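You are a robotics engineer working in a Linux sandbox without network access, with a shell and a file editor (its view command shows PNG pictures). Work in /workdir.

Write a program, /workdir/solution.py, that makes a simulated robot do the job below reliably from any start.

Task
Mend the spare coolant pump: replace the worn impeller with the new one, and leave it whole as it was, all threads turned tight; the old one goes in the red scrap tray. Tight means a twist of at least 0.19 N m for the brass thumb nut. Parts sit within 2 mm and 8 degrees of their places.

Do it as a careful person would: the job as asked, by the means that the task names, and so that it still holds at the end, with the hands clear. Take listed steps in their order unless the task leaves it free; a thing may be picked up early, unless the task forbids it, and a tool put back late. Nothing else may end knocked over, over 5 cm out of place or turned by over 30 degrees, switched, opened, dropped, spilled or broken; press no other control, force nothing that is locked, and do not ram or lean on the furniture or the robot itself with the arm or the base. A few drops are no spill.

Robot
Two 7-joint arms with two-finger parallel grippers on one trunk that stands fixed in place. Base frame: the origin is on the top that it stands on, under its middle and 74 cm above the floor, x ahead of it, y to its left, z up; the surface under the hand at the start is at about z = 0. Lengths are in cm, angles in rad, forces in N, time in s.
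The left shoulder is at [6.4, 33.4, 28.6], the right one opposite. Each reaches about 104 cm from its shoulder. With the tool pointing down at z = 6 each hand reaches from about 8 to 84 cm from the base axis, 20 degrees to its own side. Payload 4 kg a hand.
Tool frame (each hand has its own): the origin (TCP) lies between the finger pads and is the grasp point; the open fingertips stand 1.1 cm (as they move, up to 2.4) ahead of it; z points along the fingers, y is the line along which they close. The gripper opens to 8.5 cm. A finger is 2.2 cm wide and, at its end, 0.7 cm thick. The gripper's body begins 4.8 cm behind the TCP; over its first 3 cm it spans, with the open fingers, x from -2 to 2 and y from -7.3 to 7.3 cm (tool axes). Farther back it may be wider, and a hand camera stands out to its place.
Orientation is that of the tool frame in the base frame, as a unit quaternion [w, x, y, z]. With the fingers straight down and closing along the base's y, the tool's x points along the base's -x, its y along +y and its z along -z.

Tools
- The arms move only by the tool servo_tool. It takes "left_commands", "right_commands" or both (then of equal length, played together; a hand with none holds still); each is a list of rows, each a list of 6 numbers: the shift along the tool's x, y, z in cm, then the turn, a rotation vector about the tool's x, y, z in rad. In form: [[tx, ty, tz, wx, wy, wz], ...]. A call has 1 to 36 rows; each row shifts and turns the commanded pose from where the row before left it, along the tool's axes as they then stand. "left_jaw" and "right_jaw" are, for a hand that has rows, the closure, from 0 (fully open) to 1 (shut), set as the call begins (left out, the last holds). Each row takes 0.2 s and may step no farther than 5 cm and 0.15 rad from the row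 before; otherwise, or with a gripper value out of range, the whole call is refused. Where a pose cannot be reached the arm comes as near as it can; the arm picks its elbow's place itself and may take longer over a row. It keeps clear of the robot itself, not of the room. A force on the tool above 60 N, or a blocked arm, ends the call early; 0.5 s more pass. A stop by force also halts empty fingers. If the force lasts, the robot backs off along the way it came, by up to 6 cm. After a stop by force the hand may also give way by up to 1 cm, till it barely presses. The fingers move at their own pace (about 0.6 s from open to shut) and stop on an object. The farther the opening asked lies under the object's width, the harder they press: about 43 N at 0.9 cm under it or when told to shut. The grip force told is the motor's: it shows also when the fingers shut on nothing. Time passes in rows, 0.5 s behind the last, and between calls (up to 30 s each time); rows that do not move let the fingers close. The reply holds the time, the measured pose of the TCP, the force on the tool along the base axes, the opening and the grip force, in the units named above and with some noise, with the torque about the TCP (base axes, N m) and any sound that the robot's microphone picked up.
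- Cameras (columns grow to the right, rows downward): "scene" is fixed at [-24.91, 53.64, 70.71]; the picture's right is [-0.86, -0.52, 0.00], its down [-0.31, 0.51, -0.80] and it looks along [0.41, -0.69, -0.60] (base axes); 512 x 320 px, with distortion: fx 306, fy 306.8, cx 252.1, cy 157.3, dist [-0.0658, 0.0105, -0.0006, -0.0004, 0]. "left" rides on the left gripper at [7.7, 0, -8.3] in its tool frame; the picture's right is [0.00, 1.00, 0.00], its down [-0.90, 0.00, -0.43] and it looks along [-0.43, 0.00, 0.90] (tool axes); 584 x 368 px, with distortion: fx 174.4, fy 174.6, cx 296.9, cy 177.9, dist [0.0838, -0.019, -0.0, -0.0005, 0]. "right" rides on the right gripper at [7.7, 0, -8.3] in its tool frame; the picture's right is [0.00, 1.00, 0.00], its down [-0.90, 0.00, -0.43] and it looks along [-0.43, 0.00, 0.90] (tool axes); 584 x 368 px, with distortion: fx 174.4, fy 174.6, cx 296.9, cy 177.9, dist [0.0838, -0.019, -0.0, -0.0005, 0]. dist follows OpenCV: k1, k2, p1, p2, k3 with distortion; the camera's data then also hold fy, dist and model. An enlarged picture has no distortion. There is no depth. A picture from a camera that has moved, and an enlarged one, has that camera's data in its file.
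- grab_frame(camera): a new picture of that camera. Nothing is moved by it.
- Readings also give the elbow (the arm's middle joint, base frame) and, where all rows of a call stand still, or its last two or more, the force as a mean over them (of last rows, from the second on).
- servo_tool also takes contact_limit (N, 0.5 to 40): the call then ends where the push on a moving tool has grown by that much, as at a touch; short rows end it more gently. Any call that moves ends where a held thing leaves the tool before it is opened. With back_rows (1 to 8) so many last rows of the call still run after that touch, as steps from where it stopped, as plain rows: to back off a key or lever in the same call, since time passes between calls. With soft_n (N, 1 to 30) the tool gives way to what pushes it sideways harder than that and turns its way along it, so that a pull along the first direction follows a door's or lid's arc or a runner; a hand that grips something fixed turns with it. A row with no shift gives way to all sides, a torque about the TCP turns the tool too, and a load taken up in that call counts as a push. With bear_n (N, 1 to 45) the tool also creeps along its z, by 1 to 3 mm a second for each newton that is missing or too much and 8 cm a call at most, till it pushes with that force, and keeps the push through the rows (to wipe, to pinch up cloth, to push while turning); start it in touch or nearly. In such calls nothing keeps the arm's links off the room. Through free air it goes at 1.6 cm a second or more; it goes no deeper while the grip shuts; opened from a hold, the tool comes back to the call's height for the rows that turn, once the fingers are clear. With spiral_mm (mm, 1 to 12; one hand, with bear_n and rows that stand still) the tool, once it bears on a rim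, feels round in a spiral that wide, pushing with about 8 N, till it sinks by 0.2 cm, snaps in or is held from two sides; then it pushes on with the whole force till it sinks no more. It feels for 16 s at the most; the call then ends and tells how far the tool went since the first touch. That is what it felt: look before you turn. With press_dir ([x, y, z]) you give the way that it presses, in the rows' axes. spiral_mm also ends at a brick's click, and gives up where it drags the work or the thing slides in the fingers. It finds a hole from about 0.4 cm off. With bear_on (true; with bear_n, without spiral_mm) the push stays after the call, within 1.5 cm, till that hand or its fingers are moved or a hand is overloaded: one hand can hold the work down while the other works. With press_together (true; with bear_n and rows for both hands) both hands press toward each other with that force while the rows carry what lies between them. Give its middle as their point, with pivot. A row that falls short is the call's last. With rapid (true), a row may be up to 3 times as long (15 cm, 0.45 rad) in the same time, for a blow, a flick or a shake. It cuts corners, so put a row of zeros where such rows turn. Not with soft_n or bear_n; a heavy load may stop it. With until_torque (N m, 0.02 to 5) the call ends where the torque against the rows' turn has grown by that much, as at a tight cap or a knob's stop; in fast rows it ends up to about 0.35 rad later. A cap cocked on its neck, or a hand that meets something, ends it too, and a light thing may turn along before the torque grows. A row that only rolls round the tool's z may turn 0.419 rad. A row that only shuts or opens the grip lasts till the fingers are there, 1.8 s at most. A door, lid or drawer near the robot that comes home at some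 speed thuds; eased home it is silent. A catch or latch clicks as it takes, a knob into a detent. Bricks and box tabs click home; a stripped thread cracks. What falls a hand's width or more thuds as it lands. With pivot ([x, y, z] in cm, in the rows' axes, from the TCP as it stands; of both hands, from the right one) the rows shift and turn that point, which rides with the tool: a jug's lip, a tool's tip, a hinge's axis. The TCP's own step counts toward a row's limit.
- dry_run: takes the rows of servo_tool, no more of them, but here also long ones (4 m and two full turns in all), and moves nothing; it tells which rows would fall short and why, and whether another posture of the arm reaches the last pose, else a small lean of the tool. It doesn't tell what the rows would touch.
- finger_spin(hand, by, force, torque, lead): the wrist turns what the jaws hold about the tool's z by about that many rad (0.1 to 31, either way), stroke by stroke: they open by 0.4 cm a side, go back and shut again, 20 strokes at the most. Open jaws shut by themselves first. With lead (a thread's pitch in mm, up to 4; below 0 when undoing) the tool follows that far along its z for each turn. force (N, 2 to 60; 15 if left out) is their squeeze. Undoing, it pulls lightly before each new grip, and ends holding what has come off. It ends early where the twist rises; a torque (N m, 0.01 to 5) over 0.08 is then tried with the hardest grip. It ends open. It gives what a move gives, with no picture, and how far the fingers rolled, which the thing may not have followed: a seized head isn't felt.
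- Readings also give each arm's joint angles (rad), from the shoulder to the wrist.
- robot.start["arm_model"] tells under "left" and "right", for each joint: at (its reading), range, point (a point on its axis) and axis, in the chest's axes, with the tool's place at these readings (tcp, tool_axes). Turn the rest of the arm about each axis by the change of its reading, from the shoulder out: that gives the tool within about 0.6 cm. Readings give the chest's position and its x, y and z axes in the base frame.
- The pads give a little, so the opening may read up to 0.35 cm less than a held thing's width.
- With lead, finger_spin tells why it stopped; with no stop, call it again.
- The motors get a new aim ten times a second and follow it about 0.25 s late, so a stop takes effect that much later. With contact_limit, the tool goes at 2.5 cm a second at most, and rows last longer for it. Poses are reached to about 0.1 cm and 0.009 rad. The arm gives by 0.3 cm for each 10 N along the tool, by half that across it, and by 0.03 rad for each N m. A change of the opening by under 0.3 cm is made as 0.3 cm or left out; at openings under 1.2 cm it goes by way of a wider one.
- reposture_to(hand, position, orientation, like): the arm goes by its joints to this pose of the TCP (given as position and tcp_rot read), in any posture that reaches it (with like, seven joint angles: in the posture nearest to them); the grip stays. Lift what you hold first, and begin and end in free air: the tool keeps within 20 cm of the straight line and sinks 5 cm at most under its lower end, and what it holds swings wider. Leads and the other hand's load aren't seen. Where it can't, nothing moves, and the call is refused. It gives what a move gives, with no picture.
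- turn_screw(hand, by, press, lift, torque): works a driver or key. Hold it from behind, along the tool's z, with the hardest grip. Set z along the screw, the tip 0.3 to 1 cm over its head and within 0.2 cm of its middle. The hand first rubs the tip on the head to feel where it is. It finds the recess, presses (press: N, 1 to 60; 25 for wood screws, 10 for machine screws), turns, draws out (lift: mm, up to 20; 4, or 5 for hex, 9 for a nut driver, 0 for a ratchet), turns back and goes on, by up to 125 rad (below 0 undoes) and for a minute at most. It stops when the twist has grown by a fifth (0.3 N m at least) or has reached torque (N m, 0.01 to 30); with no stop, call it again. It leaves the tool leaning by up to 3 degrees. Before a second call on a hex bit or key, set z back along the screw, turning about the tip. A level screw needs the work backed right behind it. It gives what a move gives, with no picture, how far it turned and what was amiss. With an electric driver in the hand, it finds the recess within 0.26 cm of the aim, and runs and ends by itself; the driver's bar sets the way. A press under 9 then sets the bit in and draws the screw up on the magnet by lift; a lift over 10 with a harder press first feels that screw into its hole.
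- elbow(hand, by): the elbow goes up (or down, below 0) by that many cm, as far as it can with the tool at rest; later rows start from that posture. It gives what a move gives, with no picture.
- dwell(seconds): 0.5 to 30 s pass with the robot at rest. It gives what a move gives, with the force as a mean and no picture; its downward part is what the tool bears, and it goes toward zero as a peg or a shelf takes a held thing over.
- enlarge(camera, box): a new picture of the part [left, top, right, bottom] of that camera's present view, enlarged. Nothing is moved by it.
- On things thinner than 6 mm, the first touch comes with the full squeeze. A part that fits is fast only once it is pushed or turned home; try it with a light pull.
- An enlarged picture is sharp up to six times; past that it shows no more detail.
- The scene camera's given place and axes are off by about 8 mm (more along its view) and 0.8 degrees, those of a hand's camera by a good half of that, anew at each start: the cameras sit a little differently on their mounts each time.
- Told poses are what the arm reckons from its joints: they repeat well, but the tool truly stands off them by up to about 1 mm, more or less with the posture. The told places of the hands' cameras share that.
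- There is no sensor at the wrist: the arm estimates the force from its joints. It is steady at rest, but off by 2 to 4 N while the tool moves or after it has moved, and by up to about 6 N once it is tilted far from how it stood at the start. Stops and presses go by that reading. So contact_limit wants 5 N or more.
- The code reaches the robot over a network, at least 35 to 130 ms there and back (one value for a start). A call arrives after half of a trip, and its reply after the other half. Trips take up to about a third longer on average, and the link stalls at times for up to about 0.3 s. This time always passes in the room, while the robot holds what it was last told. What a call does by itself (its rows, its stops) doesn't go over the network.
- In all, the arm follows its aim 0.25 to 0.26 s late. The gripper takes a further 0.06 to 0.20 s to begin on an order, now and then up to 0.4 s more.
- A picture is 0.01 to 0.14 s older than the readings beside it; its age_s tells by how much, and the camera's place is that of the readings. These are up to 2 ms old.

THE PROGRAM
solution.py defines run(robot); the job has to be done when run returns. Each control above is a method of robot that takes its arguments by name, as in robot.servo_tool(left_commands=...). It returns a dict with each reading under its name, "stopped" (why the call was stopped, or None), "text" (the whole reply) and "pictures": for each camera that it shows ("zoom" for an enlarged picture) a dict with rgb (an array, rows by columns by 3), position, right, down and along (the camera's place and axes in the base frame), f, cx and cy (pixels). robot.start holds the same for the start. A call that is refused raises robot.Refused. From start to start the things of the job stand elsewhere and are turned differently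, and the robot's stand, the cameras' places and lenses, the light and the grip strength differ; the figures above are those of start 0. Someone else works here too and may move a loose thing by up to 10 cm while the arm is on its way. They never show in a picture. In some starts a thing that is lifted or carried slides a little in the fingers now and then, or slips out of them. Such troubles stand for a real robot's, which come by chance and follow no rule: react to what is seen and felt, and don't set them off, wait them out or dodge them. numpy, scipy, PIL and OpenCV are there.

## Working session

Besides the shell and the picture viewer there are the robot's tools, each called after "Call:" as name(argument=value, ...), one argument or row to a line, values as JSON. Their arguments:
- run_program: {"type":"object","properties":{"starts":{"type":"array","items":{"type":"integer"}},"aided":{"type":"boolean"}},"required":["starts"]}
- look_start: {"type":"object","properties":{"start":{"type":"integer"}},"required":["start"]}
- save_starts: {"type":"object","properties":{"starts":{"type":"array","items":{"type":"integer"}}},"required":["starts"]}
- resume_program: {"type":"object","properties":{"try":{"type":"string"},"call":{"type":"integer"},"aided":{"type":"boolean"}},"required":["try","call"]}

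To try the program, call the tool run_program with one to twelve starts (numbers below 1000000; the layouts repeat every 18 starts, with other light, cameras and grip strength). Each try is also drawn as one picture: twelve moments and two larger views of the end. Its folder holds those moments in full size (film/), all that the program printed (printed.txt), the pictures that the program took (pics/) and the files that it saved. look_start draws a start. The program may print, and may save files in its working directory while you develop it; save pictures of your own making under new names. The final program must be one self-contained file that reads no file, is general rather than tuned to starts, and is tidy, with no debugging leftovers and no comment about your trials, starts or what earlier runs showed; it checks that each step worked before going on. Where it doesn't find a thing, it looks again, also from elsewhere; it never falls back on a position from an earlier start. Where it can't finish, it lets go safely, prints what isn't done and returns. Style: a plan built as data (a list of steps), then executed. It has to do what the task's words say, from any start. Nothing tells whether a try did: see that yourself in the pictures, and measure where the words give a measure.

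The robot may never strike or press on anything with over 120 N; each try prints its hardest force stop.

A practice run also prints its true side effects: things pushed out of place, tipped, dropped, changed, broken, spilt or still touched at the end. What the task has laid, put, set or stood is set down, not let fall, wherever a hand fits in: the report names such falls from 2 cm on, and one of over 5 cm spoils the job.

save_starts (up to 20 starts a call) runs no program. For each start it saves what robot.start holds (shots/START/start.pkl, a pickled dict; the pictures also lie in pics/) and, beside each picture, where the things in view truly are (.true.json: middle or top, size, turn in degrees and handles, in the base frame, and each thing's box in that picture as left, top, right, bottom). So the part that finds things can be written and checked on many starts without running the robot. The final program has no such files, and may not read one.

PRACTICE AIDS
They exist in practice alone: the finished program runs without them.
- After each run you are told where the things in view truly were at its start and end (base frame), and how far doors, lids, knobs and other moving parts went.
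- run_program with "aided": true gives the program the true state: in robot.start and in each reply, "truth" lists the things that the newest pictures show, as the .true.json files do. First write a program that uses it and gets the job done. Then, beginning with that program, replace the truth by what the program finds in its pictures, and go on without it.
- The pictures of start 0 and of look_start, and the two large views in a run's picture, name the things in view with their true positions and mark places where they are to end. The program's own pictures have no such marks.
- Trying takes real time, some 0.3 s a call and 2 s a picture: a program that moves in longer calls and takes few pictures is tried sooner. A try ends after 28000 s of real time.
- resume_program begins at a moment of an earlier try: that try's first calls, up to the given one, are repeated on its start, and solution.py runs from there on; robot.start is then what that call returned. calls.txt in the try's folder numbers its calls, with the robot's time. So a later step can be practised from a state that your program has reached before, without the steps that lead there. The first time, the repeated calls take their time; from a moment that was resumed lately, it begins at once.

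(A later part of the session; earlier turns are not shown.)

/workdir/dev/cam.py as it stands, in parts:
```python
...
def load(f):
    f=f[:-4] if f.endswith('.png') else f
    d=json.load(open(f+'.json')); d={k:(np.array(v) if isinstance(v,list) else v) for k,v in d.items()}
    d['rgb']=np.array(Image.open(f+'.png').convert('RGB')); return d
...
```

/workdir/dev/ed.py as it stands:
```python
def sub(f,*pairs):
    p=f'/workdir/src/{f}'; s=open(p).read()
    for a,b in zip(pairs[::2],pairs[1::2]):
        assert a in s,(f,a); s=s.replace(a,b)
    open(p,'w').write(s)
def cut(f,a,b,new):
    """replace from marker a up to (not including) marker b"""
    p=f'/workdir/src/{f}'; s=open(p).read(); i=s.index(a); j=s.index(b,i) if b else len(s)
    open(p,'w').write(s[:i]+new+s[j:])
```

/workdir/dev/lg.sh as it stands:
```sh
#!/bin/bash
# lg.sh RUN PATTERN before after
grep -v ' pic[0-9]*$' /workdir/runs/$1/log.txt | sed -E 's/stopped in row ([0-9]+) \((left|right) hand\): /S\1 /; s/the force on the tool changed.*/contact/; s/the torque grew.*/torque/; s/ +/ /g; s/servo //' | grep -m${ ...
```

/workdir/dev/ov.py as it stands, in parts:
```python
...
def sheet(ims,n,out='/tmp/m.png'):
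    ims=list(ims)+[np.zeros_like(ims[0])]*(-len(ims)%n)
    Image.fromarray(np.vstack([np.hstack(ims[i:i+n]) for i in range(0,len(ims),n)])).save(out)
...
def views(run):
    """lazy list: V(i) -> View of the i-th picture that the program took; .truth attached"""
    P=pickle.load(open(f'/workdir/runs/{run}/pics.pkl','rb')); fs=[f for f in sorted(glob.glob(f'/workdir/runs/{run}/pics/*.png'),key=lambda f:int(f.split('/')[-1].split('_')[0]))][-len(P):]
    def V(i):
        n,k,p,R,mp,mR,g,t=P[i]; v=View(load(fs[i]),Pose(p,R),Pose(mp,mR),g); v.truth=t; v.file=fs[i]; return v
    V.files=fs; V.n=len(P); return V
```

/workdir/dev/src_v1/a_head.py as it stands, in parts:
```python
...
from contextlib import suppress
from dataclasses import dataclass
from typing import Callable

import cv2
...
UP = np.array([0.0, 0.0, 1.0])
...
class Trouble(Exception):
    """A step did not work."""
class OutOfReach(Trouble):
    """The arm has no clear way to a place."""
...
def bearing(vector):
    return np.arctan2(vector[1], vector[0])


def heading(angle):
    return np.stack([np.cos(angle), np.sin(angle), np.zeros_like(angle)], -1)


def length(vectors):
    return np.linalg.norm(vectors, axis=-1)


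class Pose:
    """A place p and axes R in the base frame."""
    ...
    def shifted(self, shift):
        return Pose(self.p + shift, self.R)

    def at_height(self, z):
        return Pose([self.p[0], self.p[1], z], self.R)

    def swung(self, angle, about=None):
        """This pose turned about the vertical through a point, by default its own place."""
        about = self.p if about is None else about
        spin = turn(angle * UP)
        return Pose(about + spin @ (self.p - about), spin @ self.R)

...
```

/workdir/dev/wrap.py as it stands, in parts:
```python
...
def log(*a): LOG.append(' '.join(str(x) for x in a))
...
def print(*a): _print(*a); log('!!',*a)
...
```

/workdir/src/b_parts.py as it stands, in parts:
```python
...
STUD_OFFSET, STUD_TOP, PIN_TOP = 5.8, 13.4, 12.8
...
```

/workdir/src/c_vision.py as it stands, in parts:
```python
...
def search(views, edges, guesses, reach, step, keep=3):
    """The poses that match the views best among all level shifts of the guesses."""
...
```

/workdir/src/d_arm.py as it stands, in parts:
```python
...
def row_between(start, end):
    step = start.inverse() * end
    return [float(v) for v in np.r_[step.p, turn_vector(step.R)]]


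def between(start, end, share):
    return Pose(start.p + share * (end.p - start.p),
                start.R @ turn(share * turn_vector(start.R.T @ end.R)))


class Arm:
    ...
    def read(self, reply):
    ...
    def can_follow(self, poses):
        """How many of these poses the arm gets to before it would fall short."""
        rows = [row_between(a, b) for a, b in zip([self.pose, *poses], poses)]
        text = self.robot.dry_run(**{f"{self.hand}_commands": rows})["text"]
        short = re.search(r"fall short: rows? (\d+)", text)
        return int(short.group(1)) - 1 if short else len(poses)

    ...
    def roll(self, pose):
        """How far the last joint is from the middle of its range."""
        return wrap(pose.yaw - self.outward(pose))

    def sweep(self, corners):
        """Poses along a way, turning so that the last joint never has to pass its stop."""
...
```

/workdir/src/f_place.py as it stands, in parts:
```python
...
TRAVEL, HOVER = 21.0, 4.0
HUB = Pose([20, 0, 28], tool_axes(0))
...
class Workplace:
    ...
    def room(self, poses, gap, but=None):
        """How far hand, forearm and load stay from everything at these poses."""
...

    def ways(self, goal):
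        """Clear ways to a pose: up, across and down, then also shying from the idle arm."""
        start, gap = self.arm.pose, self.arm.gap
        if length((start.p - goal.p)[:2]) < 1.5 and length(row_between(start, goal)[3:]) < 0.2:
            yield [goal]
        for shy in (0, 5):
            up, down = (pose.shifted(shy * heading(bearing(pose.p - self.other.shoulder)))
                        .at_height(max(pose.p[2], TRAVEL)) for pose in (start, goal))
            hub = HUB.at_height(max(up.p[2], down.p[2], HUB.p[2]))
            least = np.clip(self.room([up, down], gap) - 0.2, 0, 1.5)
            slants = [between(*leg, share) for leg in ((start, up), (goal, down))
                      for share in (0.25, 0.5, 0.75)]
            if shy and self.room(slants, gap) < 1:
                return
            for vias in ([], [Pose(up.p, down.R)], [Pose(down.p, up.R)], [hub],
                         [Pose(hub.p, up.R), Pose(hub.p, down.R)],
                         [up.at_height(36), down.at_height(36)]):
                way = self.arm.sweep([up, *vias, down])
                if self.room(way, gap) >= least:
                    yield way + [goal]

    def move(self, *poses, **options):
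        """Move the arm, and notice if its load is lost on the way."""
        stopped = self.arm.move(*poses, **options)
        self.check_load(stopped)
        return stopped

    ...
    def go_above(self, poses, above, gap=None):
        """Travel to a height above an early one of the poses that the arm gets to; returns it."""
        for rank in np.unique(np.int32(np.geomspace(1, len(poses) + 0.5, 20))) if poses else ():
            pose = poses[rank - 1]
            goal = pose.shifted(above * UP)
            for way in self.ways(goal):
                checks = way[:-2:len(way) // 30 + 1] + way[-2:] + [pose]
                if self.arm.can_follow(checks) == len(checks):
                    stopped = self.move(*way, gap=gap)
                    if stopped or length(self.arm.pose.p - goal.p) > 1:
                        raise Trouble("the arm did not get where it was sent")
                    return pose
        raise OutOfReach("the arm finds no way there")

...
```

```bash
cd /workdir && for s in 3 8 17; do echo ---$s; grep -E 'examine|!!|inspect|held' runs/032_start$s/log.txt | sed -E 's/ +/ /g' | cut -c1-150; done; cat dev/ov.py dev/t_any.py
```

```text
---3
 inspect new impeller [ 25.9 -10.98 0. ] y-130.4 t0.0 true [([25.8, -10.8, 1.3], 50.0, 0)]
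 inspect near nut [24.03 -1.37 0. ] y-60.5 t0.0 true [([24.0, -1.4, 0.8], 42.0, 0), ([11.2, -15.8, 12.5], -90.0, 0)]
 inspect far nut [ 40.4 -11.93 0. ] y-89.9 t0.0 true [([24.0, -1.4, 0.8], 42.0, 0), ([40.3, -12.0, 0.8], 23.0, 0)]
!! INJECT cover [-2.9 6.4 17.5]
!! lift off the cover: the cover slipped out of the fingers
 examine cover [14.7 -9.21 1.2 ] -> None true [([34.6, 3.5, 1.8], 13.0, 0)]
 examine cover [35.17 3.63 1.2 ] -> [34.64 3.59 1.96] t173 b-48 true [([34.6, 3.5, 1.8], 13.0, 0)]
!! lift off the cover: the fingers did not get down round the cover
 examine cover [35.27 3.8 1.2 ] -> [34.6 3.61 2.4 ] t178 b-10 true [([34.6, 3.5, 1.8], 13.0, 0)]
!! lift off the cover: the fingers did not get down round the cover
 examine cover [35.22 3.77 1.2 ] -> [34.63 3.6 2.46] t179 b-14 true [([34.6, 3.5, 1.8], 13.0, 0)]
!! lift off the cover: the fingers did not get down round the cover
 examine cover [35.17 3.88 1.2 ] -> [34.6 3.58 1.7 ] t0 b-119 true [([34.6, 3.5, 1.8], 13.0, 0)]
!! INJECT cap [-0.3 2. 18.3]
!! pull off the shaft cap: the cap slipped out of the fingers
 examine cap [ 14.23 -10.04 12.8 ] -> [ 13.65 -10.3 11.36] t67 b-79 true [([13.6, -10.3, 11.3], -52.0, 67)]
!! pull off the shaft cap: the arm finds no way there
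!! pull off the shaft cap: the arm finds no way there
!! pull off the shaft cap: the arm finds no way there
!! pull off the shaft cap: the arm finds no way there
!! pull off the shaft cap: the arm finds no way there
!! pull off the shaft cap: the arm finds no way there
!! GAVE UP at 4
---8
 inspect new impeller [ 20.16 -29.86 0. ] y-126.1 t0.0 true [([20.1, -30.5, 1.3], 54.0, 0)]
!! INJECT near nut [-5.8 -0.1 18.3]
!! unscrew the near nut: the near nut slipped out of the fingers
 examine near nut [10.89 -4.1 12.8 ] -> [11.19 -4.19 13.03] t2 b135 true [([11.2, -4.2, 13.1], 46.0, 0), ([11.2, -15.8, 12.5], -90.0, 0)]
 inspect near nut [22.56 0.06 0. ] y-89.9 t0.0 true [([22.6, 0.1, 0.8], -178.0, 0), ([11.2, -15.8, 12.5], -90.0, 0)]
 #144 t327.8 servo l 3 [ 29.99 -26.98 6.69] y-4.0 t0.3 F [-0.8 -1.1 0.3] g 0.0 35 e49 ['stopped in row 3 (left hand): the held thing left the tool; th
!! unscrew the far nut: the far nut slipped out of the fingers
 examine far nut [ 29.81 -27.12 0.5 ] -> [ 29.79 -27.02 0.73] t8 b-45 true [([22.6, 0.1, 0.8], -178.0, 0), ([29.9, -27.1, 0.8], 25.0, 0)]
 examine far nut [16.5 4.53 0.5 ] -> [16.67 4.5 0.8 ] t2 b142 true [([22.6, 0.1, 0.8], -178.0, 0), ([16.6, 4.5, 0.8], 87.0, 0)]
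 #191 t420.2 servo l 8 [ 27.03 -13.57 15.68] y0.1 t0.1 F [0.1 1. 0.7] g 0.0 38 e61 ['stopped in row 8 (left hand): the held thing left the tool; the c
!! lift off the cover: the cover slipped out of the fingers
 examine cover [ 30.96 -16.07 1.2 ] -> [ 30.67 -16.13 2.56] t180 b-39 true [([30.6, -16.1, 1.8], -92.0, 0)]
!! lift off the cover: the fingers did not get down round the cover
 examine cover [ 30.96 -16.01 1.2 ] -> [ 30.62 -16.13 1.72] t0 b-115 true [([30.6, -16.1, 1.8], -92.0, 0)]
 inspect cap [ 20.99 -21.06 0. ] y-90.1 t0.0 true [([21.0, -21.1, 0.7], -90.0, 0)]
 inspect worn impeller [ 8. 16.16 0.4 ] y-152.4 t0.0 true [([8.0, 16.2, 1.7], -152.0, 0)]
 inspect new impeller [ 20.06 -30.51 0. ] y-126.2 t0.0 true [([20.1, -30.5, 1.3], 54.0, 0)]
 inspect new impeller [ 20.09 -30.51 0. ] y-126.2 t0.0 true [([20.1, -30.5, 1.3], 54.0, 0)]
 held [0.04 0.02 3.98] y126.0 t0.3 true [([11.3, -10.0, 16.9], 0.0, 0)]
 inspect new impeller [11.19 -9.99 9.3 ] y-89.9 t0.0 true [([11.2, -10.0, 10.6], 0.0, 0)]
 inspect cap [ 21.02 -21.07 0. ] y-90.1 t0.0 true [([21.0, -21.1, 0.7], -90.0, 0)]
 held [0.07 0.01 2.67] y89.9 t0.3 true [([11.1, -10.0, 16.3], -90.0, 0)]
 inspect cap [ 11.14 -10.02 11.9 ] y-90.4 t0.0 true [([11.2, -10.0, 12.7], -90.0, 0)]
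 inspect cap [ 11.23 -10.02 11.9 ] y-90.2 t0.0 true [([11.2, -10.0, 12.6], -90.0, 0)]
 inspect cover [ 30.64 -16.15 0. ] y88.3 t0.0 true [([30.6, -16.1, 1.8], -92.0, 0)]
 held [-0.02 0. 3.52] y106.5 t0.2 true [([11.2, -10.1, 18.0], 90.0, 0)]
 inspect cover [ 11.22 -10. 10.9 ] y-89.8 t0.0 true [([11.2, -10.0, 12.7], 90.0, 0)]
 inspect far nut [16.6 4.49 0. ] y0.3 t0.0 true [([22.6, 0.1, 0.8], -178.0, 0), ([16.6, 4.5, 0.8], 87.0, 0)]
 held [0.06 0.01 2.67] y-15.4 t0.2 true [([22.6, 0.1, 0.8], -178.0, 0), ([11.2, -15.9, 16.9], 98.0, 1)]
 inspect far nut [ 11.15 -15.81 11.72] y-90.2 t0.0 true [([22.6, 0.1, 0.8], -178.0, 0), ([11.2, -15.8, 12.4], 68.0, 0)]
 inspect near nut [22.56 0.06 0. ] y-89.8 t0.0 true [([22.6, 0.1, 0.8], -178.0, 0), ([11.2, -15.8, 12.4], 68.0, 0)]
 #389 t835.4 servo l 10 [22.5 0.23 14.11] y0.1 t0.2 F [-0.7 1.1 0.5] g 0.0 36 e68 ['stopped in row 4 (left hand): the held thing left the tool; the co
!! screw the near nut tight: the near nut slipped out of the fingers
 examine near nut [22.47 -0.04 0.5 ] -> [22.59 -0.12 0.71] t2 b137 true [([22.6, -0.1, 0.8], -179.0, 0), ([11.2, -15.8, 12.4], 68.0, 0)]
 inspect near nut [22.62 -0.13 0. ] y-0.1 t0.0 true [([22.6, -0.1, 0.8], -179.0, 0), ([11.2, -15.8, 12.4], 68.0, 0)]
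 held [0.01 0.02 2.67] y30.2 t0.3 true [([11.2, -4.1, 16.9], 158.0, 1), ([11.2, -15.8, 12.4], 68.0, 0)]
 inspect near nut [11.23 -4.2 11.72] y-90.2 t0.0 true [([11.2, -4.2, 12.4], 129.0, 0), ([11.2, -15.8, 12.4], 68.0, 0)]
!! done
---17
 inspect new impeller [17.48 19.52 0. ] y67.8 t0.0 true [([17.5, 19.6, 1.3], 158.0, 0)]
!! INJECT near nut [-6.1 -0.9 18.3]
!! unscrew the near nut: the near nut slipped out of the fingers
 examine near nut [21.63 -3.28 0.5 ] -> [21.64 -3.3 0.75] t178 b102 true [([21.7, -3.3, 0.8], -74.0, 180), ([13.8, 10.8, 12.5], 90.0, 0)]
 #99 t210.3 servo r 21 [26.7 10.26 20.95] y123.5 t34.2 F [0.1 0.6 0.8] g 0.0 37 e59 ['heard: thud', 'stopped in row 13 (right hand): the held thing le
!! unscrew the near nut: the near nut slipped out of the fingers
 examine near nut [25.51 9.26 0.5 ] -> [25.47 9.07 0.7 ] t2 b-63 true [([25.5, 9.1, 0.8], -64.0, 0), ([13.8, 10.8, 12.5], 90.0, 0)]
 inspect far nut [25.37 16.51 0. ] y90.0 t0.0 true [([25.5, 9.1, 0.8], -64.0, 0), ([25.4, 16.5, 0.8], 44.0, 0)]
 inspect cover [22.58 30.06 0. ] y119.9 t0.0 true [([22.6, 30.1, 1.8], 120.0, 0)]
 inspect cap [25.5 -4.49 0. ] y89.8 t0.0 true [([25.5, -4.5, 0.7], 90.0, 0)]
!! INJECT worn impeller [-6.2 -1. 16.9]
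!! put the worn impeller in the scrap tray: the worn impeller slipped out of the fingers
 examine worn impeller [ 23.59 -14.08 0.87] -> None true [([26.5, -10.7, 1.3], 67.0, 0)]
 examine worn impeller [ 20.16 -16.85 0.87] -> None true [([26.5, -10.7, 1.3], 67.0, 0)]
 examine worn impeller [ 23.31 -13.25 0.87] -> None true [([26.5, -10.7, 1.3], 67.0, 0)]
 examine worn impeller [ 24.72 -11.02 0.87] -> [ 26.51 -10.69 1.33] t0 b-75 true [([26.5, -10.7, 1.3], 67.0, 0)]
 inspect worn impeller [ 26.51 -10.68 0. ] y66.8 t0.0 true [([26.5, -10.7, 1.3], 67.0, 0)]
 inspect worn impeller [ 18. -18.56 0.4 ] y21.7 t0.0 true [([18.0, -18.5, 1.7], 22.0, 0)]
 inspect new impeller [17.48 19.64 0. ] y67.7 t0.0 true [([17.5, 19.6, 1.3], 158.0, 0)]
 held [0.02 0.01 4.03] y-52.3 t0.3 true [([13.8, 5.0, 16.9], -180.0, 0)]
 inspect new impeller None true [([13.8, 5.0, 10.6], -180.0, 0)]
!! fit the new impeller: the new impeller is not on its seat
 examine new impeller [14.7 5.02 12.8 ] -> [13.69 4.97 10.68] t4 b-4 true [([13.8, 5.0, 10.6], -180.0, 0)]
 inspect cap [25.49 -4.48 0. ] y89.8 t0.0 true [([25.5, -4.5, 0.7], 90.0, 0)]
 held [0.01 0.01 2.78] y-89.5 t0.3 true [([13.9, 5.1, 16.3], 90.0, 0)]
 inspect cap [13.77 5.01 11.9 ] y89.6 t0.0 true [([13.8, 5.0, 12.7], 90.0, 0)]
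 inspect cap [13.8 4.99 11.9 ] y89.7 t0.0 true [([13.8, 5.0, 12.6], 90.0, 0)]
 inspect cover [22.57 30.05 0. ] y119.9 t0.0 true [([22.6, 30.1, 1.8], 120.0, 0)]
 held [0.02 0.01 3.48] y-89.9 t0.2 true [([13.8, 4.9, 18.0], 90.0, 0)]
 inspect cover [13.73 5.03 10.9 ] y90.0 t0.0 true [([13.7, 5.0, 12.7], 90.0, 0)]
 inspect far nut [25.42 16.52 0. ] y89.9 t0.0 true [([25.5, 9.1, 0.8], -64.0, 0), ([25.4, 16.5, 0.8], 44.0, 0)]
 held [-0.01 0. 2.8 ] y-89.8 t0.1 true [([25.5, 9.1, 0.8], -64.0, 0), ([13.8, 10.7, 17.0], 44.0, 1)]
 inspect far nut [13.79 10.81 11.72] y89.8 t0.0 true [([25.5, 9.1, 0.8], -64.0, 0), ([13.8, 10.8, 12.4], 14.0, 0)]
 inspect near nut [25.47 9.07 0. ] y-0.2 t0.0 true [([25.5, 9.1, 0.8], -64.0, 0), ([13.8, 10.8, 12.4], 14.0, 0)]
!! INJECT near nut [-2.5 -3.9 18.3]
!! screw the near nut tight: the near nut slipped out of the fingers
 examine near nut [-21.38 19.27 0.5 ] -> None true [([63.3, 60.0, -73.2], 89.0, 0), ([13.8, 10.8, 12.4], 14.0, 0)]
!! screw the near nut tight: the near nut is nowhere to be seen
 examine near nut [-21.36 19.29 0.5 ] -> None true [([63.3, 60.0, -73.2], 89.0, 0), ([13.8, 10.8, 12.4], 14.0, 0)]
!! screw the near nut tight: the near nut is nowhere to be seen
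 examine near nut [-20.02 18.8 0.5 ] -> None true [([63.3, 60.0, -73.2], 89.0, 0), ([13.8, 10.8, 12.4], 14.0, 0)]
 examine near nut [-21.79 26.49 0.5 ] -> None true [([63.3, 60.0, -73.2], 89.0, 0), ([13.8, 10.8, 12.4], 14.0, 0)]
!! screw the near nut tight: the near nut is nowhere to be seen
 examine near nut [-22.66 29.06 0.5 ] -> None true [([63.3, 60.0, -73.2], 89.0, 0), ([13.8, 10.8, 12.4], 14.0, 0)]
 examine near nut [-19.13 47.07 0.5 ] -> None true [([63.3, 60.0, -73.2], 89.0, 0), ([13.8, 10.8, 12.4], 14.0, 0)]
 examine near nut [-22.73 57.69 0.5 ] -> None true [([63.3, 60.0, -73.2], 89.0, 0), ([13.8, 10.8, 12.4], 14.0, 0)]
 examine near nut [-21.45 19.26 0.5 ] -> None true [([63.3, 60.0, -73.2], 89.0, 0), ([13.8, 10.8, 12.4], 14.0, 0)]
!! screw the near nut tight: the near nut is nowhere to be seen
 examine near nut [-22.12 21.76 0.5 ] -> None true [([63.3, 60.0, -73.2], 89.0, 0), ([13.8, 10.8, 12.4], 14.0, 0)]
 examine near nut [-21.29 19.34 0.5 ] -> None true [([63.3, 60.0, -73.2], 89.0, 0), ([13.8, 10.8, 12.4], 14.0, 0)]
!! screw the near nut tight: the near nut is nowhere to be seen
 examine near nut [-22.36 21.07 0.5 ] -> None true [([63.3, 60.0, -73.2], 89.0, 0), ([13.8, 10.8, 12.4], 14.0, 0)]
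 examine near nut [-21.68 29.28 0.5 ] -> None true [([63.3, 60.0, -73.2], 89.0, 0), ([13.8, 10.8, 12.4], 14.0, 0)]
 examine near nut [-20.78 19.03 0.5 ] -> None true [([63.3, 60.0, -73.2], 89.0, 0), ([13.8, 10.8, 12.4], 14.0, 0)]
 examine near nut [-22.44 26.71 0.5 ] -> None true [([63.3, 60.0, -73.2], 89.0, 0), ([13.8, 10.8, 12.4], 14.0, 0)]
!! screw the near nut tight: the near nut is nowhere to be seen
!! GAVE UP at 11
import sys,glob; sys.path.insert(0,'/workdir/dev')
from cam import load
from PIL import Image
for f in sorted(glob.glob('/workdir/src/*.py')): exec(open(f).read())
np.set_printoptions(precision=3, suppress=True, linewidth=170)
Z=lambda r:sorted(glob.glob(f'/workdir/runs/{r}/pics/*zoom.png'))
def overlay(v,edges,pose,size=(560,400),txt='',pad=12):
    _,px,_=v.trace(edges,pose); lo=np.maximum(px.min(0)-pad,0); hi=np.minimum(px.max(0)+pad,v.size)
    s=min(np.array(size)/np.maximum(hi-lo,10)); c=(lo+hi)/2; M=np.array([[s,0,size[0]/2-s*c[0]],[0,s,size[1]/2-s*c[1]]])
    im=cv2.warpAffine(v.rgb,M,size,flags=cv2.INTER_CUBIC); im=(255*(im/255.)**.7).astype(np.uint8)
    for p,ok in zip(px@M[:,:2].T+M[:,2],v.shows(px)): cv2.circle(im,(int(round(p[0])),int(round(p[1]))),1,(255,0,0) if ok else (0,0,255),-1)
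    cv2.putText(im,txt,(3,14),0,.45,(0,255,255),1)
    return im
def sheet(ims,n,out='/tmp/m.png'):
    ims=list(ims)+[np.zeros_like(ims[0])]*(-len(ims)%n)
    Image.fromarray(np.vstack([np.hstack(ims[i:i+n]) for i in range(0,len(ims),n)])).save(out)
import pickle
def views(run):
    """lazy list: V(i) -> View of the i-th picture that the program took; .truth attached"""
    P=pickle.load(open(f'/workdir/runs/{run}/pics.pkl','rb')); fs=[f for f in sorted(glob.glob(f'/workdir/runs/{run}/pics/*.png'),key=lambda f:int(f.split('/')[-1].split('_')[0]))][-len(P):]
    def V(i):
        n,k,p,R,mp,mR,g,t=P[i]; v=View(load(fs[i]),Pose(p,R),Pose(mp,mR),g); v.truth=t; v.file=fs[i]; return v
    V.files=fs; V.n=len(P); return V
exec(open('/workdir/dev/ov.py').read())
import time
TN={'near nut':'brass thumb nut','far nut':'brass thumb nut','cover':'pump cover','cap':'white shaft cap'}
P=pump_parts(); rng=np.random.default_rng(1)
def test(run,ids,name,near=None,size=(300,220)):
    V=views(run); vs=[V(i) for i in ids]; part=P[name]
    Ts=[t for v in vs for t in v.truth if t['name']==TN.get(name,name)]
    T=min(Ts,key=lambda t:length(vs[0].project(np.array(t['centre']))-vs[0].size/2)); c=np.array(T['centre'])
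    place=c+rng.normal(0,.2,3)*[1,1,0]; sl=vs[0].camera.p-place; sl/=sl[2]
    place=place+sl*((PIN_TOP if c[2]>5 else part.height/3)-place[2])
    heights = np.arange(-1.6, 2.5, 0.4) if place[2] > 5 else np.arange(0, 1.3 + part.radius, 0.4)
    m=place+np.outer(heights,sl); t=time.time()
    pose,s=any_way_up(vs,part,m if len(vs)>1 else m[1::3])
    print(run,ids,name,'err',np.round(pose([0,0,part.height/2])-c,2),'tilt %.0f/%d sup %.2f  %.1fs'%(pose.tilt/DEG,T['tilt'],s,time.time()-t))
    e=part.edges if part.period and pose.tilt<TOPPLED else part.outline
    return [overlay(v,e,pose,size,f'{i} {s:.2f}') for i,v in zip(ids,vs)]
```

```bash
cd /workdir && W=150 dev/lg.sh 032_start10 'examine cap \[24.42' 0 110 1 | grep -v 'locate edges'
```

```text
 examine cap [24.42 22.5 0.47] -> [24.3 22.38 0.76] t88 b-127 true [([24.3, 22.4, 0.8], 145.0, 90)]
 #318 t650.2 r 19 [24.29 22.43 6.78] y53.6 t7.4 F [0.1 0.1 0.7] g 2.88 0 e56 
 #319 t652.6 r 9 [24.32 22.34 2.75] y53.6 t7.4 F [ 0.1 -0.2 2.3] g 2.88 0 e55 
 #320 t653.8 r 1 [24.32 22.33 2.75] y53.6 t7.4 F [ 0.3 -0.3 2.2] g 1.57 48 e55 
 #321 t654.9 r 3 [24.24 22.42 3.79] y53.6 t7.4 F [-1. 1.1 -1.5] g 1.57 47 e55 
 #323 t659.9 r 16 [25.6 31.46 14.96] y119.7 t9.4 F [-0.1 1.6 1.5] g 1.57 48 e50 
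 #325 t661.2 r 3 [25.63 31.44 6.78] y119.7 t9.2 F [-0.3 0.5 0.7] g 1.57 48 e47 
 #326 t666.0 r 22 [25.58 31.47 2.76] y120.2 t9.1 F [0.2 0.4 3.2] g 1.57 48 e45 ['S21 contact
 #327 t666.9 r 1 [25.58 31.47 2.75] y120.2 t9.1 F [0.4 0.9 2.5] g 2.88 0 e45 
 #328 t668.1 r 3 [25.6 31.45 6.75] y120.2 t9.1 F [-1.4 1. -0.2] g 2.85 0 e47 
 #330 t673.4 r 23 [23.99 25.73 26.99] y0.0 t0.3 F [-2.4 1. -1.1] g 2.88 0 e58 
 #335 t678.5 r 8 [25.45 31.74 9.53] y0.0 t0.3 F [0.1 0.4 1.1] g 2.88 0 e48 
!! put on the shaft cap: the cap is nowhere to be seen
 #338 t684.7 r 1 [25.43 31.7 9.51] y0.1 t0.3 F [-1. -0.5 0.1] g 4.16 0 e48 
 #339 t687.4 r 11 [25.48 31.75 14.55] y0.1 t0.4 F [0.1 0.6 0.8] g 4.16 0 e49 
 #341 t689.4 r 6 [24.1 25.67 26.99] y14.7 t0.0 F [1.1 0.4 0.6] g 4.16 0 e58 
 #346 t693.7 r 5 [24.35 25.39 11.8 ] y15.1 t0.2 F [0. 0.8 1.7] g 4.16 0 e55 
 #350 t699.9 r 21 [24.45 25.38 11.76] y120.0 t0.1 F [-1.2 0.7 0.5] g 4.16 0 e52 
 examine cap [25.46 31.72 0.47] -> [25.55 31.55 0.81] t89 b-59 true [([25.5, 31.6, 0.8], -149.0, 90)]
 #354 t716.4 r 35 [26.02 30.89 6.92] y-58.8 t37.5 F [-0.3 0.3 0.9] g 2.85 0 e52 
 #355 t718.8 r 9 [25.99 30.91 2.9 ] y-58.8 t37.4 F [-0.4 0.3 1.1] g 2.85 0 e49 
 #356 t719.9 r 1 [25.97 30.88 2.91] y-58.8 t37.4 F [-0.3 1. 1.1] g 1.57 48 e49 
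 #357 t721.1 r 3 [25.97 30.85 3.94] y-58.6 t37.3 F [-0.4 0.7 -1.1] g 1.57 48 e50 
 #359 t730.1 r 36 [27.2 11.48 20.92] y52.6 t18.6 F [-0.3 0.1 0. ] g 1.57 48 e68 
 #360 t735.1 r 22 [28. -0.39 13.44] y121.2 t52.3 F [-0.2 0.4 -0.1] g 1.57 47 e42 
 #362 t736.3 r 3 [28.07 -0.23 5.47] y121.2 t52.3 F [-1.1 0.7 0. ] g 1.57 48 e37 
 #363 t740.4 r 22 [28.16 -0.31 2.36] y121.3 t52.2 F [0.6 0.5 0.8] g 1.57 48 e35 ['S17 contact
 #364 t741.3 r 1 [28.16 -0.31 2.35] y121.3 t52.2 F [ 0.1 0.3 -0.1] g 2.85 0 e35 
 #365 t742.5 r 3 [28.15 -0.32 6.35] y121.3 t52.1 F [-1.7 0.4 -2.8] g 2.85 0 e38 
 #367 t748.5 r 25 [27.18 1.53 26.95] y-14.7 t0.4 F [0.8 1.2 0.3] g 2.85 0 e68 
 #372 t753.1 r 6 [26.96 1.54 9.39] y-14.9 t0.4 F [0.6 0.9 3.2] g 2.85 0 e64 
 #376 t759.4 r 21 [26.95 1.47 9.5 ] y75.0 t0.2 F [0.8 0.2 1.4] g 2.85 0 e62 
 examine cap [27.02 1.52 0.47] -> [27.1 1.48 0.71] t0 b51 true [([27.1, 1.5, 0.7], -50.0, 0)]
 #380 t771.1 r 12 [27.06 1.5 6.69] y60.3 t0.4 F [-0.5 0.2 0.5] g 2.85 0 e61 
 locate cap_edges [27.1 1.51 0.01] y-0.2 t0.1 sup 0.96 d [0. 0.03 0.01]
 inspect cap [27.1 1.51 0. ] y-0.2 t0.0 true [([27.1, 1.5, 0.7], -50.0, 0)]
 #383 t774.7 r 9 [27.07 1.47 2.66] y60.2 t0.2 F [0.5 1. 3. ] g 2.85 0 e59 
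 #384 t775.9 r 1 [27.08 1.46 2.66] y59.7 t0.1 F [0.7 0.1 2.3] g 1.6 48 e59 
 #385 t777.0 r 3 [27.05 1.44 3.62] y59.7 t0.1 F [0.9 0.1 0.3] g 1.6 48 e59 
 #387 t781.0 r 17 [13.74 15.06 18.31] y-14.9 t0.1 F [-1.1 0.1 0.9] g 1.57 48 e64 
 locate cap_edges [13.74 15.11 15.63] y-74.7 t0.1 sup 0.33 d [-0.05 0.05 0. ]
!! put on the shaft cap: the cap has shifted in the fingers
 #390 t785.0 r 11 [13.75 15.07 23.39] y-14.8 t0.1 F [ 0.3 0.7 -0.4] g 1.57 48 e65 
 #392 t788.8 r 9 [25.54 31.42 14.67] y29.7 t0.3 F [-0.8 0.9 1.2] g 1.57 48 e48 
 #394 t790.0 r 3 [25.52 31.45 6.72] y29.5 t0.1 F [-0.2 -0.3 0.8] g 1.57 48 e46 
 #395 t794.3 r 22 [25.5 31.48 3.39] y29.5 t0.2 F [1.2 0.7 2.3] g 1.57 48 e44 ['S19 contact
 #396 t795.2 r 1 [25.5 31.48 3.37] y29.5 t0.2 F [1.3 1. 1.6] g 2.96 0 e44 
 #397 t796.4 r 3 [25.45 31.51 7.32] y29.5 t0.2 F [ 0.2 0.4 -0.5] g 2.96 0 e46 
 locate cap_edges [26.51 32.07 0.04] y-30.6 t0.1 sup 0.98 d [0.97 0.55 0.04]
 inspect cap [26.51 32.07 0. ] y-30.6 t0.0 true [([26.5, 32.1, 0.7], -72.0, 0)]
 #401 t798.5 r 1 [26.52 32.06 6.74] y30.0 t0.2 F [-0.5 -0.6 0.7] g 2.96 0 e45 
 locate cap_edges [26.51 32.06 0.03] y-30.8 t0.1 sup 0.98 d [ 0.01 -0.01 0.03]
 inspect cap [26.51 32.06 0. ] y-30.8 t0.0 true [([26.5, 32.1, 0.7], -72.0, 0)]
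 #404 t802.1 r 9 [26.5 31.99 2.57] y30.0 t0.2 F [0.7 0.8 3. ] g 2.96 0 e43 
 #405 t803.3 r 1 [26.51 31.99 2.68] y30.0 t0.2 F [0.2 0.8 2. ] g 1.57 48 e43 
 #406 t804.5 r 3 [26.54 32.02 3.68] y30.0 t0.1 F [-0.9 0.3 0.1] g 1.57 48 e43 
!! put on the shaft cap: the arm finds no way there
 #407 t807.5 r 11 [26.47 32.05 8.58] y30.0 t0.2 F [0.6 1. 1.2] g 1.57 48 e46 
 #409 t810.8 r 1 [26.54 31.96 6.65] y30.0 t0.3 F [-0.3 -1.2 1.5] g 2.91 0 e45 
 locate cap_edges [26.66 32.03 0.03] y-31.0 t0.1 sup 0.98 d [ 0.14 -0.03 0.03]
 inspect cap [26.66 32.03 0. ] y-31.0 t0.0 true [([26.6, 32.0, 0.7], -75.0, 0)]
 #412 t814.4 r 9 [26.68 31.99 2.69] y30.0 t0.3 F [-0.9 0.7 1.9] g 2.91 0 e43 
 #413 t815.5 r 1 [26.68 31.99 2.68] y30.0 t0.3 F [-0.8 0.6 2. ] g 1.57 48 e43 
 #414 t816.9 r 3 [26.58 32. 3.73] y30.1 t0.3 F [-0.2 0.5 -0.2] g 1.57 48 e44 
!! put on the shaft cap: the arm finds no way there
 #415 t820.0 r 11 [26.66 31.96 8.75] y30.0 t0.3 F [ 1.3 0.9 -0.3] g 1.57 48 e46 
 #417 t823.0 r 1 [26.71 32.04 6.68] y30.0 t0.2 F [-1. -0.5 0.8] g 2.88 0 e45 
 locate cap_edges [25.95 32.71 -0.01] y-30.9 t0.0 sup 0.24 d [-0.71 0.68 -0.01]
 inspect cap None true [([24.0, 30.8, 0.7], -67.0, 180)]
!! put on the shaft cap: the cap is nowhere to be seen
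 #420 t831.9 r 11 [26.65 32.1 11.8 ] y30.1 t0.2 F [-0.7 2.1 -1. ] g 2.88 0 e46 
!! put on the shaft cap: the cap is nowhere to be seen
 #421 t841.4 r 11 [26.7 32.03 16.9 ] y30.1 t0.2 F [ 0.3 0.2 -1.1] g 2.88 0 e48 
!! GAVE UP at 7
```

```bash
cd /workdir && grep -A3 '#387 ' runs/032_start10/log.txt | cut -c1-100; grep -A3 '#392 ' runs/032_start10/log.txt | cut -c1-100; cat > /tmp/a.py <<'E'
exec(open('/workdir/dev/ov.py').read())
import re
L=open('/workdir/runs/032_start10/log.txt').read()
i=int(re.search(r'#389 enlarge pic(\d+)',L).group(1))
V=views('032_start10'); ims=[]
for k in (i-1,i,i+1,i+2):
    v=V(k); print(k,v.tool.p,[(t['centre'],t.get('tilt')) for t in v.truth if 'cap' in t['name']]); ims.append(cv2.resize(v.rgb,(584,368)))
sheet(ims,2)
E
python3 /tmp/a.py
```

```text
  #387 t781.0 servo r 17 [13.74 15.06 18.31] y-14.9 t0.1 F [-1.1  0.1  0.9] g 1.57 48 e64 
  #389 enlarge pic70
    locate cap_edges [13.74 15.11 15.63] y-74.7 t0.1 sup 0.33 d [-0.05  0.05  0.  ]
!! put on the shaft cap: the cap has shifted in the fingers
  #392 t788.8 servo r 9 [25.54 31.42 14.67] y29.7 t0.3 F [-0.8  0.9  1.2] g 1.57 48 e48 
  #393 grab_frame pic71
  #394 t790.0 servo r 3 [25.52 31.45  6.72] y29.5 t0.1 F [-0.2 -0.3  0.8] g 1.57 48 e46 
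  #395 t794.3 servo r 22 [25.5  31.48  3.39] y29.5 t0.2 F [1.2 0.7 2.3] g 1.57 48 e44 ['stopped in r
69 [27.04  1.52  6.74] [([27.1, 1.5, 0.7], 0)]
70 [13.73 15.06 18.29] [([14.8, 14.8, 15.8], 3)]
71 [25.54 31.42 14.67] [([26.5, 32.0, 12.1], 3)]
72 [25.47 31.51  7.33] [([26.5, 32.1, 0.7], 0)]
```

View /tmp/m.png

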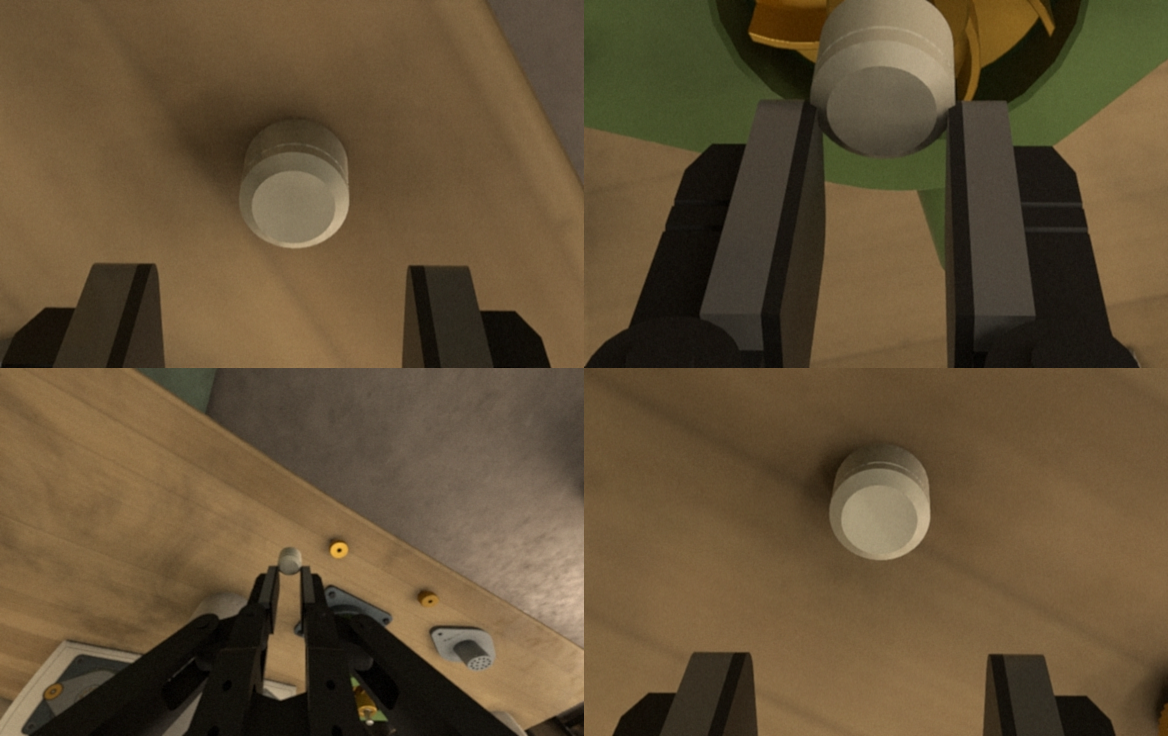

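```bash
cd /workdir
grep -h -B1 -E 'inspect (new impeller|cap|cover|near nut|far nut) (None|\[.* (9\.3 |11\.9 |10\.9 |11\.72)\])' runs/032_*/log.txt | grep locate | awk '{for(i=1;i<=NF;i++) if($i=="sup") print $2,$(i+1)}' | sort | awk '{a[$1]=a[$1]" "$2} END{for(k in a) print k,a[k]}'; echo held;  grep -h -B1 '^    held' runs/0{28,32}_*/log.txt | grep locate | awk '{for(i=1;i<=NF;i++) if($i=="sup") print $2,$(i+1)}' | sort | awk '{a[$1]=a[$1]" "$2} END{for(k in a) print k,a[k]}'
python3 - <<'E'
import pickle,glob
for f in sorted(glob.glob('shots/*/start.pkl'),key=lambda f:int(f.split('/')[1])):
    s=pickle.load(open(f,'rb')); print(f.split('/')[1],s['left_position'],s['right_position'],s['left_joint angles'][6],s['right_joint angles'][6])
E
grep -B3 'inspect new impeller None' runs/032_start17/log.txt | cut -c1-150
```

```text
cover_edges  0.83 0.87 0.88 0.91
nut_edges  0.81 0.85 0.86 0.90 0.91
impeller_edges  0.54 0.60 0.62 0.70
cap_edges  0.24 0.93 0.93 0.93 0.94 0.95 0.95 0.97 0.97
held
cover_edges  0.85 0.85 0.87 0.88 0.89 0.93 0.96 0.96 0.97 0.97 0.98 0.99
nut_edges  0.86 0.87 0.90 0.90 0.90 0.91 0.92 0.92 0.92 0.93 0.93 0.93 0.94 0.94 0.94 0.94 0.96 0.96 0.97 0.97 0.98
impeller_edges  0.80 0.81 0.83 0.84 0.84 0.86 0.87 0.88 0.88 0.90 0.90 0.91 0.93
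cap_edges  0.91 0.91 0.93 0.94 0.95 0.96 0.96 0.97 0.97 0.99 0.99 1.00
0 [45.64, -5.57, 36.46] [42.45, -46.1, 38.95] 2.353 -2.553
1 [43.12, 45.51, 36.36] [37.54, 1.35, 30.06] -2.656 2.332
2 [50.55, 43.92, 33.27] [37.56, -1.29, 30.03] -2.738 2.346
3 [45.94, -2.66, 40.86] [37.88, -45.75, 37.27] 2.386 -2.719
4 [53.92, -6.64, 30.01] [42.58, -45.95, 32.01] 2.45 -2.553
5 [45.42, -7.06, 41.95] [40.02, -48.26, 36.83] 2.347 -2.597
6 [35.4, 49.67, 33.81] [37.29, 5.0, 30.03] -2.585 2.265
7 [34.52, 30.27, 40.47] [37.56, -2.61, 29.96] 2.471 2.349
8 [45.96, -1.08, 36.09] [39.93, -48.29, 41.55] 2.361 -2.499
9 [54.32, -1.07, 30.06] [37.68, -50.13, 33.69] 2.423 -2.56
10 [42.3, 46.31, 38.43] [37.62, 1.5, 30.03] -2.69 2.328
11 [33.65, 31.31, 40.88] [45.79, -4.52, 38.88] -2.721 2.429
12 [36.49, 49.65, 34.87] [37.41, 4.41, 35.57] -2.59 2.276
13 [35.87, 40.85, 33.86] [37.33, 4.97, 32.81] -2.012 2.276
14 [47.65, 46.85, 33.55] [45.28, -7.95, 36.46] -2.615 2.47
15 [41.24, 43.74, 37.79] [37.11, 6.26, 42.72] -2.794 2.244
16 [43.76, 53.29, 37.91] [37.52, 2.08, 32.35] -2.457 2.309
17 [38.84, 24.73, 33.63] [36.42, -9.38, 35.3] 2.857 2.417
18 [54.31, -1.36, 33.8] [30.51, -44.97, 42.89] 2.543 -2.599
19 [42.34, 48.04, 36.66] [37.53, 2.55, 29.99] -2.592 2.314
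30 [42.12, 46.51, 37.03] [36.97, 7.08, 41.29] -2.714 2.257
48 [36.1, 52.07, 38.94] [37.59, 0.68, 30.02] -2.519 2.32
1001 [28.42, 24.62, 43.03] [45.92, -1.88, 36.22] 2.403 2.461
1002 [35.82, 40.87, 42.85] [37.45, 3.76, 32.63] -2.88 2.29
500003 [36.43, 28.05, 39.51] [37.19, -5.6, 39.64] 2.567 2.428
  #260 t547.1 servo r 3 [13.73  5.01 17.35] y37.6 t0.1 F [ 1.1 -0.3  0.4] g 3.51 0 e65 
  #262 enlarge pic44
    locate impeller_edges [13.74  4.97  9.3 ] y89.3 t0.0 sup 0.54 d [-0.06 -0.03 -0.  ]
    inspect new impeller None true [([13.8, 5.0, 10.6], -180.0, 0)]
```

```bash
cd /workdir && cp -r src dev/src_v2 && cat dev/ed.py && python3 - <<'E'
exec(open('/workdir/dev/ed.py').read())
cut('f_place','    def ways(self, goal):','    def move(self, *poses, **options):','''    def off_pump(self, pose):
        return length(((pose * self.held).p - self.pump.p)[:2]) if self.load else np.inf

    def exits(self, pose, toward):
        """Poses for free travel that lie a clear, straight move from a pose, the best first.

        A load leaves the pump low and by a short way. Else the hand goes straight up, or it
        slants away from the idle arm or toward its own shoulder.
        """
        top = pose.at_height(max(pose.p[2], TRAVEL))
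        inward = heading(bearing(self.arm.shoulder - pose.p))
        exits = [top, top.shifted(5 * heading(bearing(pose.p - self.other.shoulder)))]
        exits += [top.shifted(d * inward).swung(-0.012 * d * self.arm.roll(pose)) for d in (5, 12)]
        if self.off_pump(pose) < 7 and pose.p[2] > STUD_TOP:
            off = (pose * self.held).at_height(0).p - self.pump.p
            out = bearing(off + 2 * heading(bearing(toward.p - self.pump.p)))
            exits[:0] = [pose.shifted((8.5 + self.load.breadth) * heading(out + aside) - off)
                         for aside in (0, -0.8, 0.8)]
        least = min(self.room([pose], self.arm.gap) - 0.2, 0.3)
        return [end for end in exits if self.room([end], self.arm.gap) > 0 and least <= self.room(
            [between(pose, end, share) for share in np.linspace(0.1, 0.9, 9)], self.arm.gap)]

    def crossings(self, start, end):
        """Clear ways between two poses in free air; they carry no load over the pump."""
        hub = HUB.at_height(max(start.p[2], end.p[2], HUB.p[2]))
        least = np.clip(self.room([start, end], self.arm.gap) - 0.2, 0, 1.5)
        berth = min(self.off_pump(start), self.off_pump(end), 9) - 1
        detours = [[], [Pose(start.p, end.R)], [Pose(end.p, start.R)]]
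        if self.load:
            middle = between(start, end, 0.5)
            beside = self.pump.p + 13 * heading(bearing(middle.p - self.pump.p))
            detours += [[Pose(place + middle.p[2] * UP, axes)] for axes in (start.R, end.R)
                        for place in (beside, self.pump.p + [14, 0, 0])]
        detours += [[hub], [Pose(hub.p, start.R), Pose(hub.p, end.R)],
                    [start.at_height(36), end.at_height(36)]]
        for vias in detours:
            way = self.arm.sweep([start, *vias, end])
            if min(map(self.off_pump, way)) >= berth and self.room(way, self.arm.gap) >= least:
                yield way[1:-1]

    def route(self, goal, then):
        """A clear way to a goal that the arm can follow, and on to the pose then; or None."""
        here, blocked = self.arm.pose, []
        if length((here.p - goal.p)[:2]) < 1.5 and length(row_between(here, goal)[3:]) < 0.2:
            return [goal] if self.arm.can_follow([goal, then]) == 2 else None
        for start, end in product(self.exits(here, goal), self.exits(goal, here)):
            ways = self.crossings(start, end)
            while len(blocked) < 10 and {start, end, goal, then}.isdisjoint(blocked):
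                way = next(ways, None)
                if way is None:
                    break
                checks = [start, *way[::len(way) // 30 + 1], end, goal, then]
                count = self.arm.can_follow(checks)
                if count == len(checks):
                    return [start, *way, end, goal]
                blocked.append(checks[count])
        return None

''')
cut('f_place','''            goal = pose.shifted(above * UP)
            for way in self.ways(goal):''','''        raise OutOfReach("the arm finds no way there")''','''            way = self.route(pose.shifted(above * UP), pose)
            if way:
                if self.move(*way, gap=gap) or length(self.arm.pose.p - way[-1].p) > 1:
                    raise Trouble("the arm did not get where it was sent")
                return pose
''')
sub('a_head','from dataclasses import dataclass\n','from dataclasses import dataclass\nfrom itertools import product\n')
E
sed -n '/def go_above/,/def go_to_view/p' src/f_place.py
```

```text
def sub(f,*pairs):
    p=f'/workdir/src/{f}'; s=open(p).read()
    for a,b in zip(pairs[::2],pairs[1::2]):
        assert a in s,(f,a); s=s.replace(a,b)
    open(p,'w').write(s)
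def cut(f,a,b,new):
    """replace from marker a up to (not including) marker b"""
    p=f'/workdir/src/{f}'; s=open(p).read(); i=s.index(a); j=s.index(b,i) if b else len(s)
    open(p,'w').write(s[:i]+new+s[j:])
    def go_above(self, poses, above, gap=None):
        """Travel to a height above an early one of the poses that the arm gets to; returns it."""
        for rank in np.unique(np.int32(np.geomspace(1, len(poses) + 0.5, 20))) if poses else ():
            pose = poses[rank - 1]
            goal = pose.shifted(above * UP)
            for way in self.ways(goal):
                checks = way[:-2:len(way) // 30 + 1] + way[-2:] + [pose]
                if self.arm.can_follow(checks) == len(checks):
                    stopped = self.move(*way, gap=gap)
                    if stopped or length(self.arm.pose.p - goal.p) > 1:
                        raise Trouble("the arm did not get where it was sent")
                    return pose
        raise OutOfReach("the arm finds no way there")

    def go_to_view(self, place, yaw=0.0):Traceback (most recent call last):
  File "<stdin>", line 2, in <module>
  File "<string>", line 8, in cut
FileNotFoundError: [Errno 2] No such file or directory: '/workdir/src/f_place'
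```

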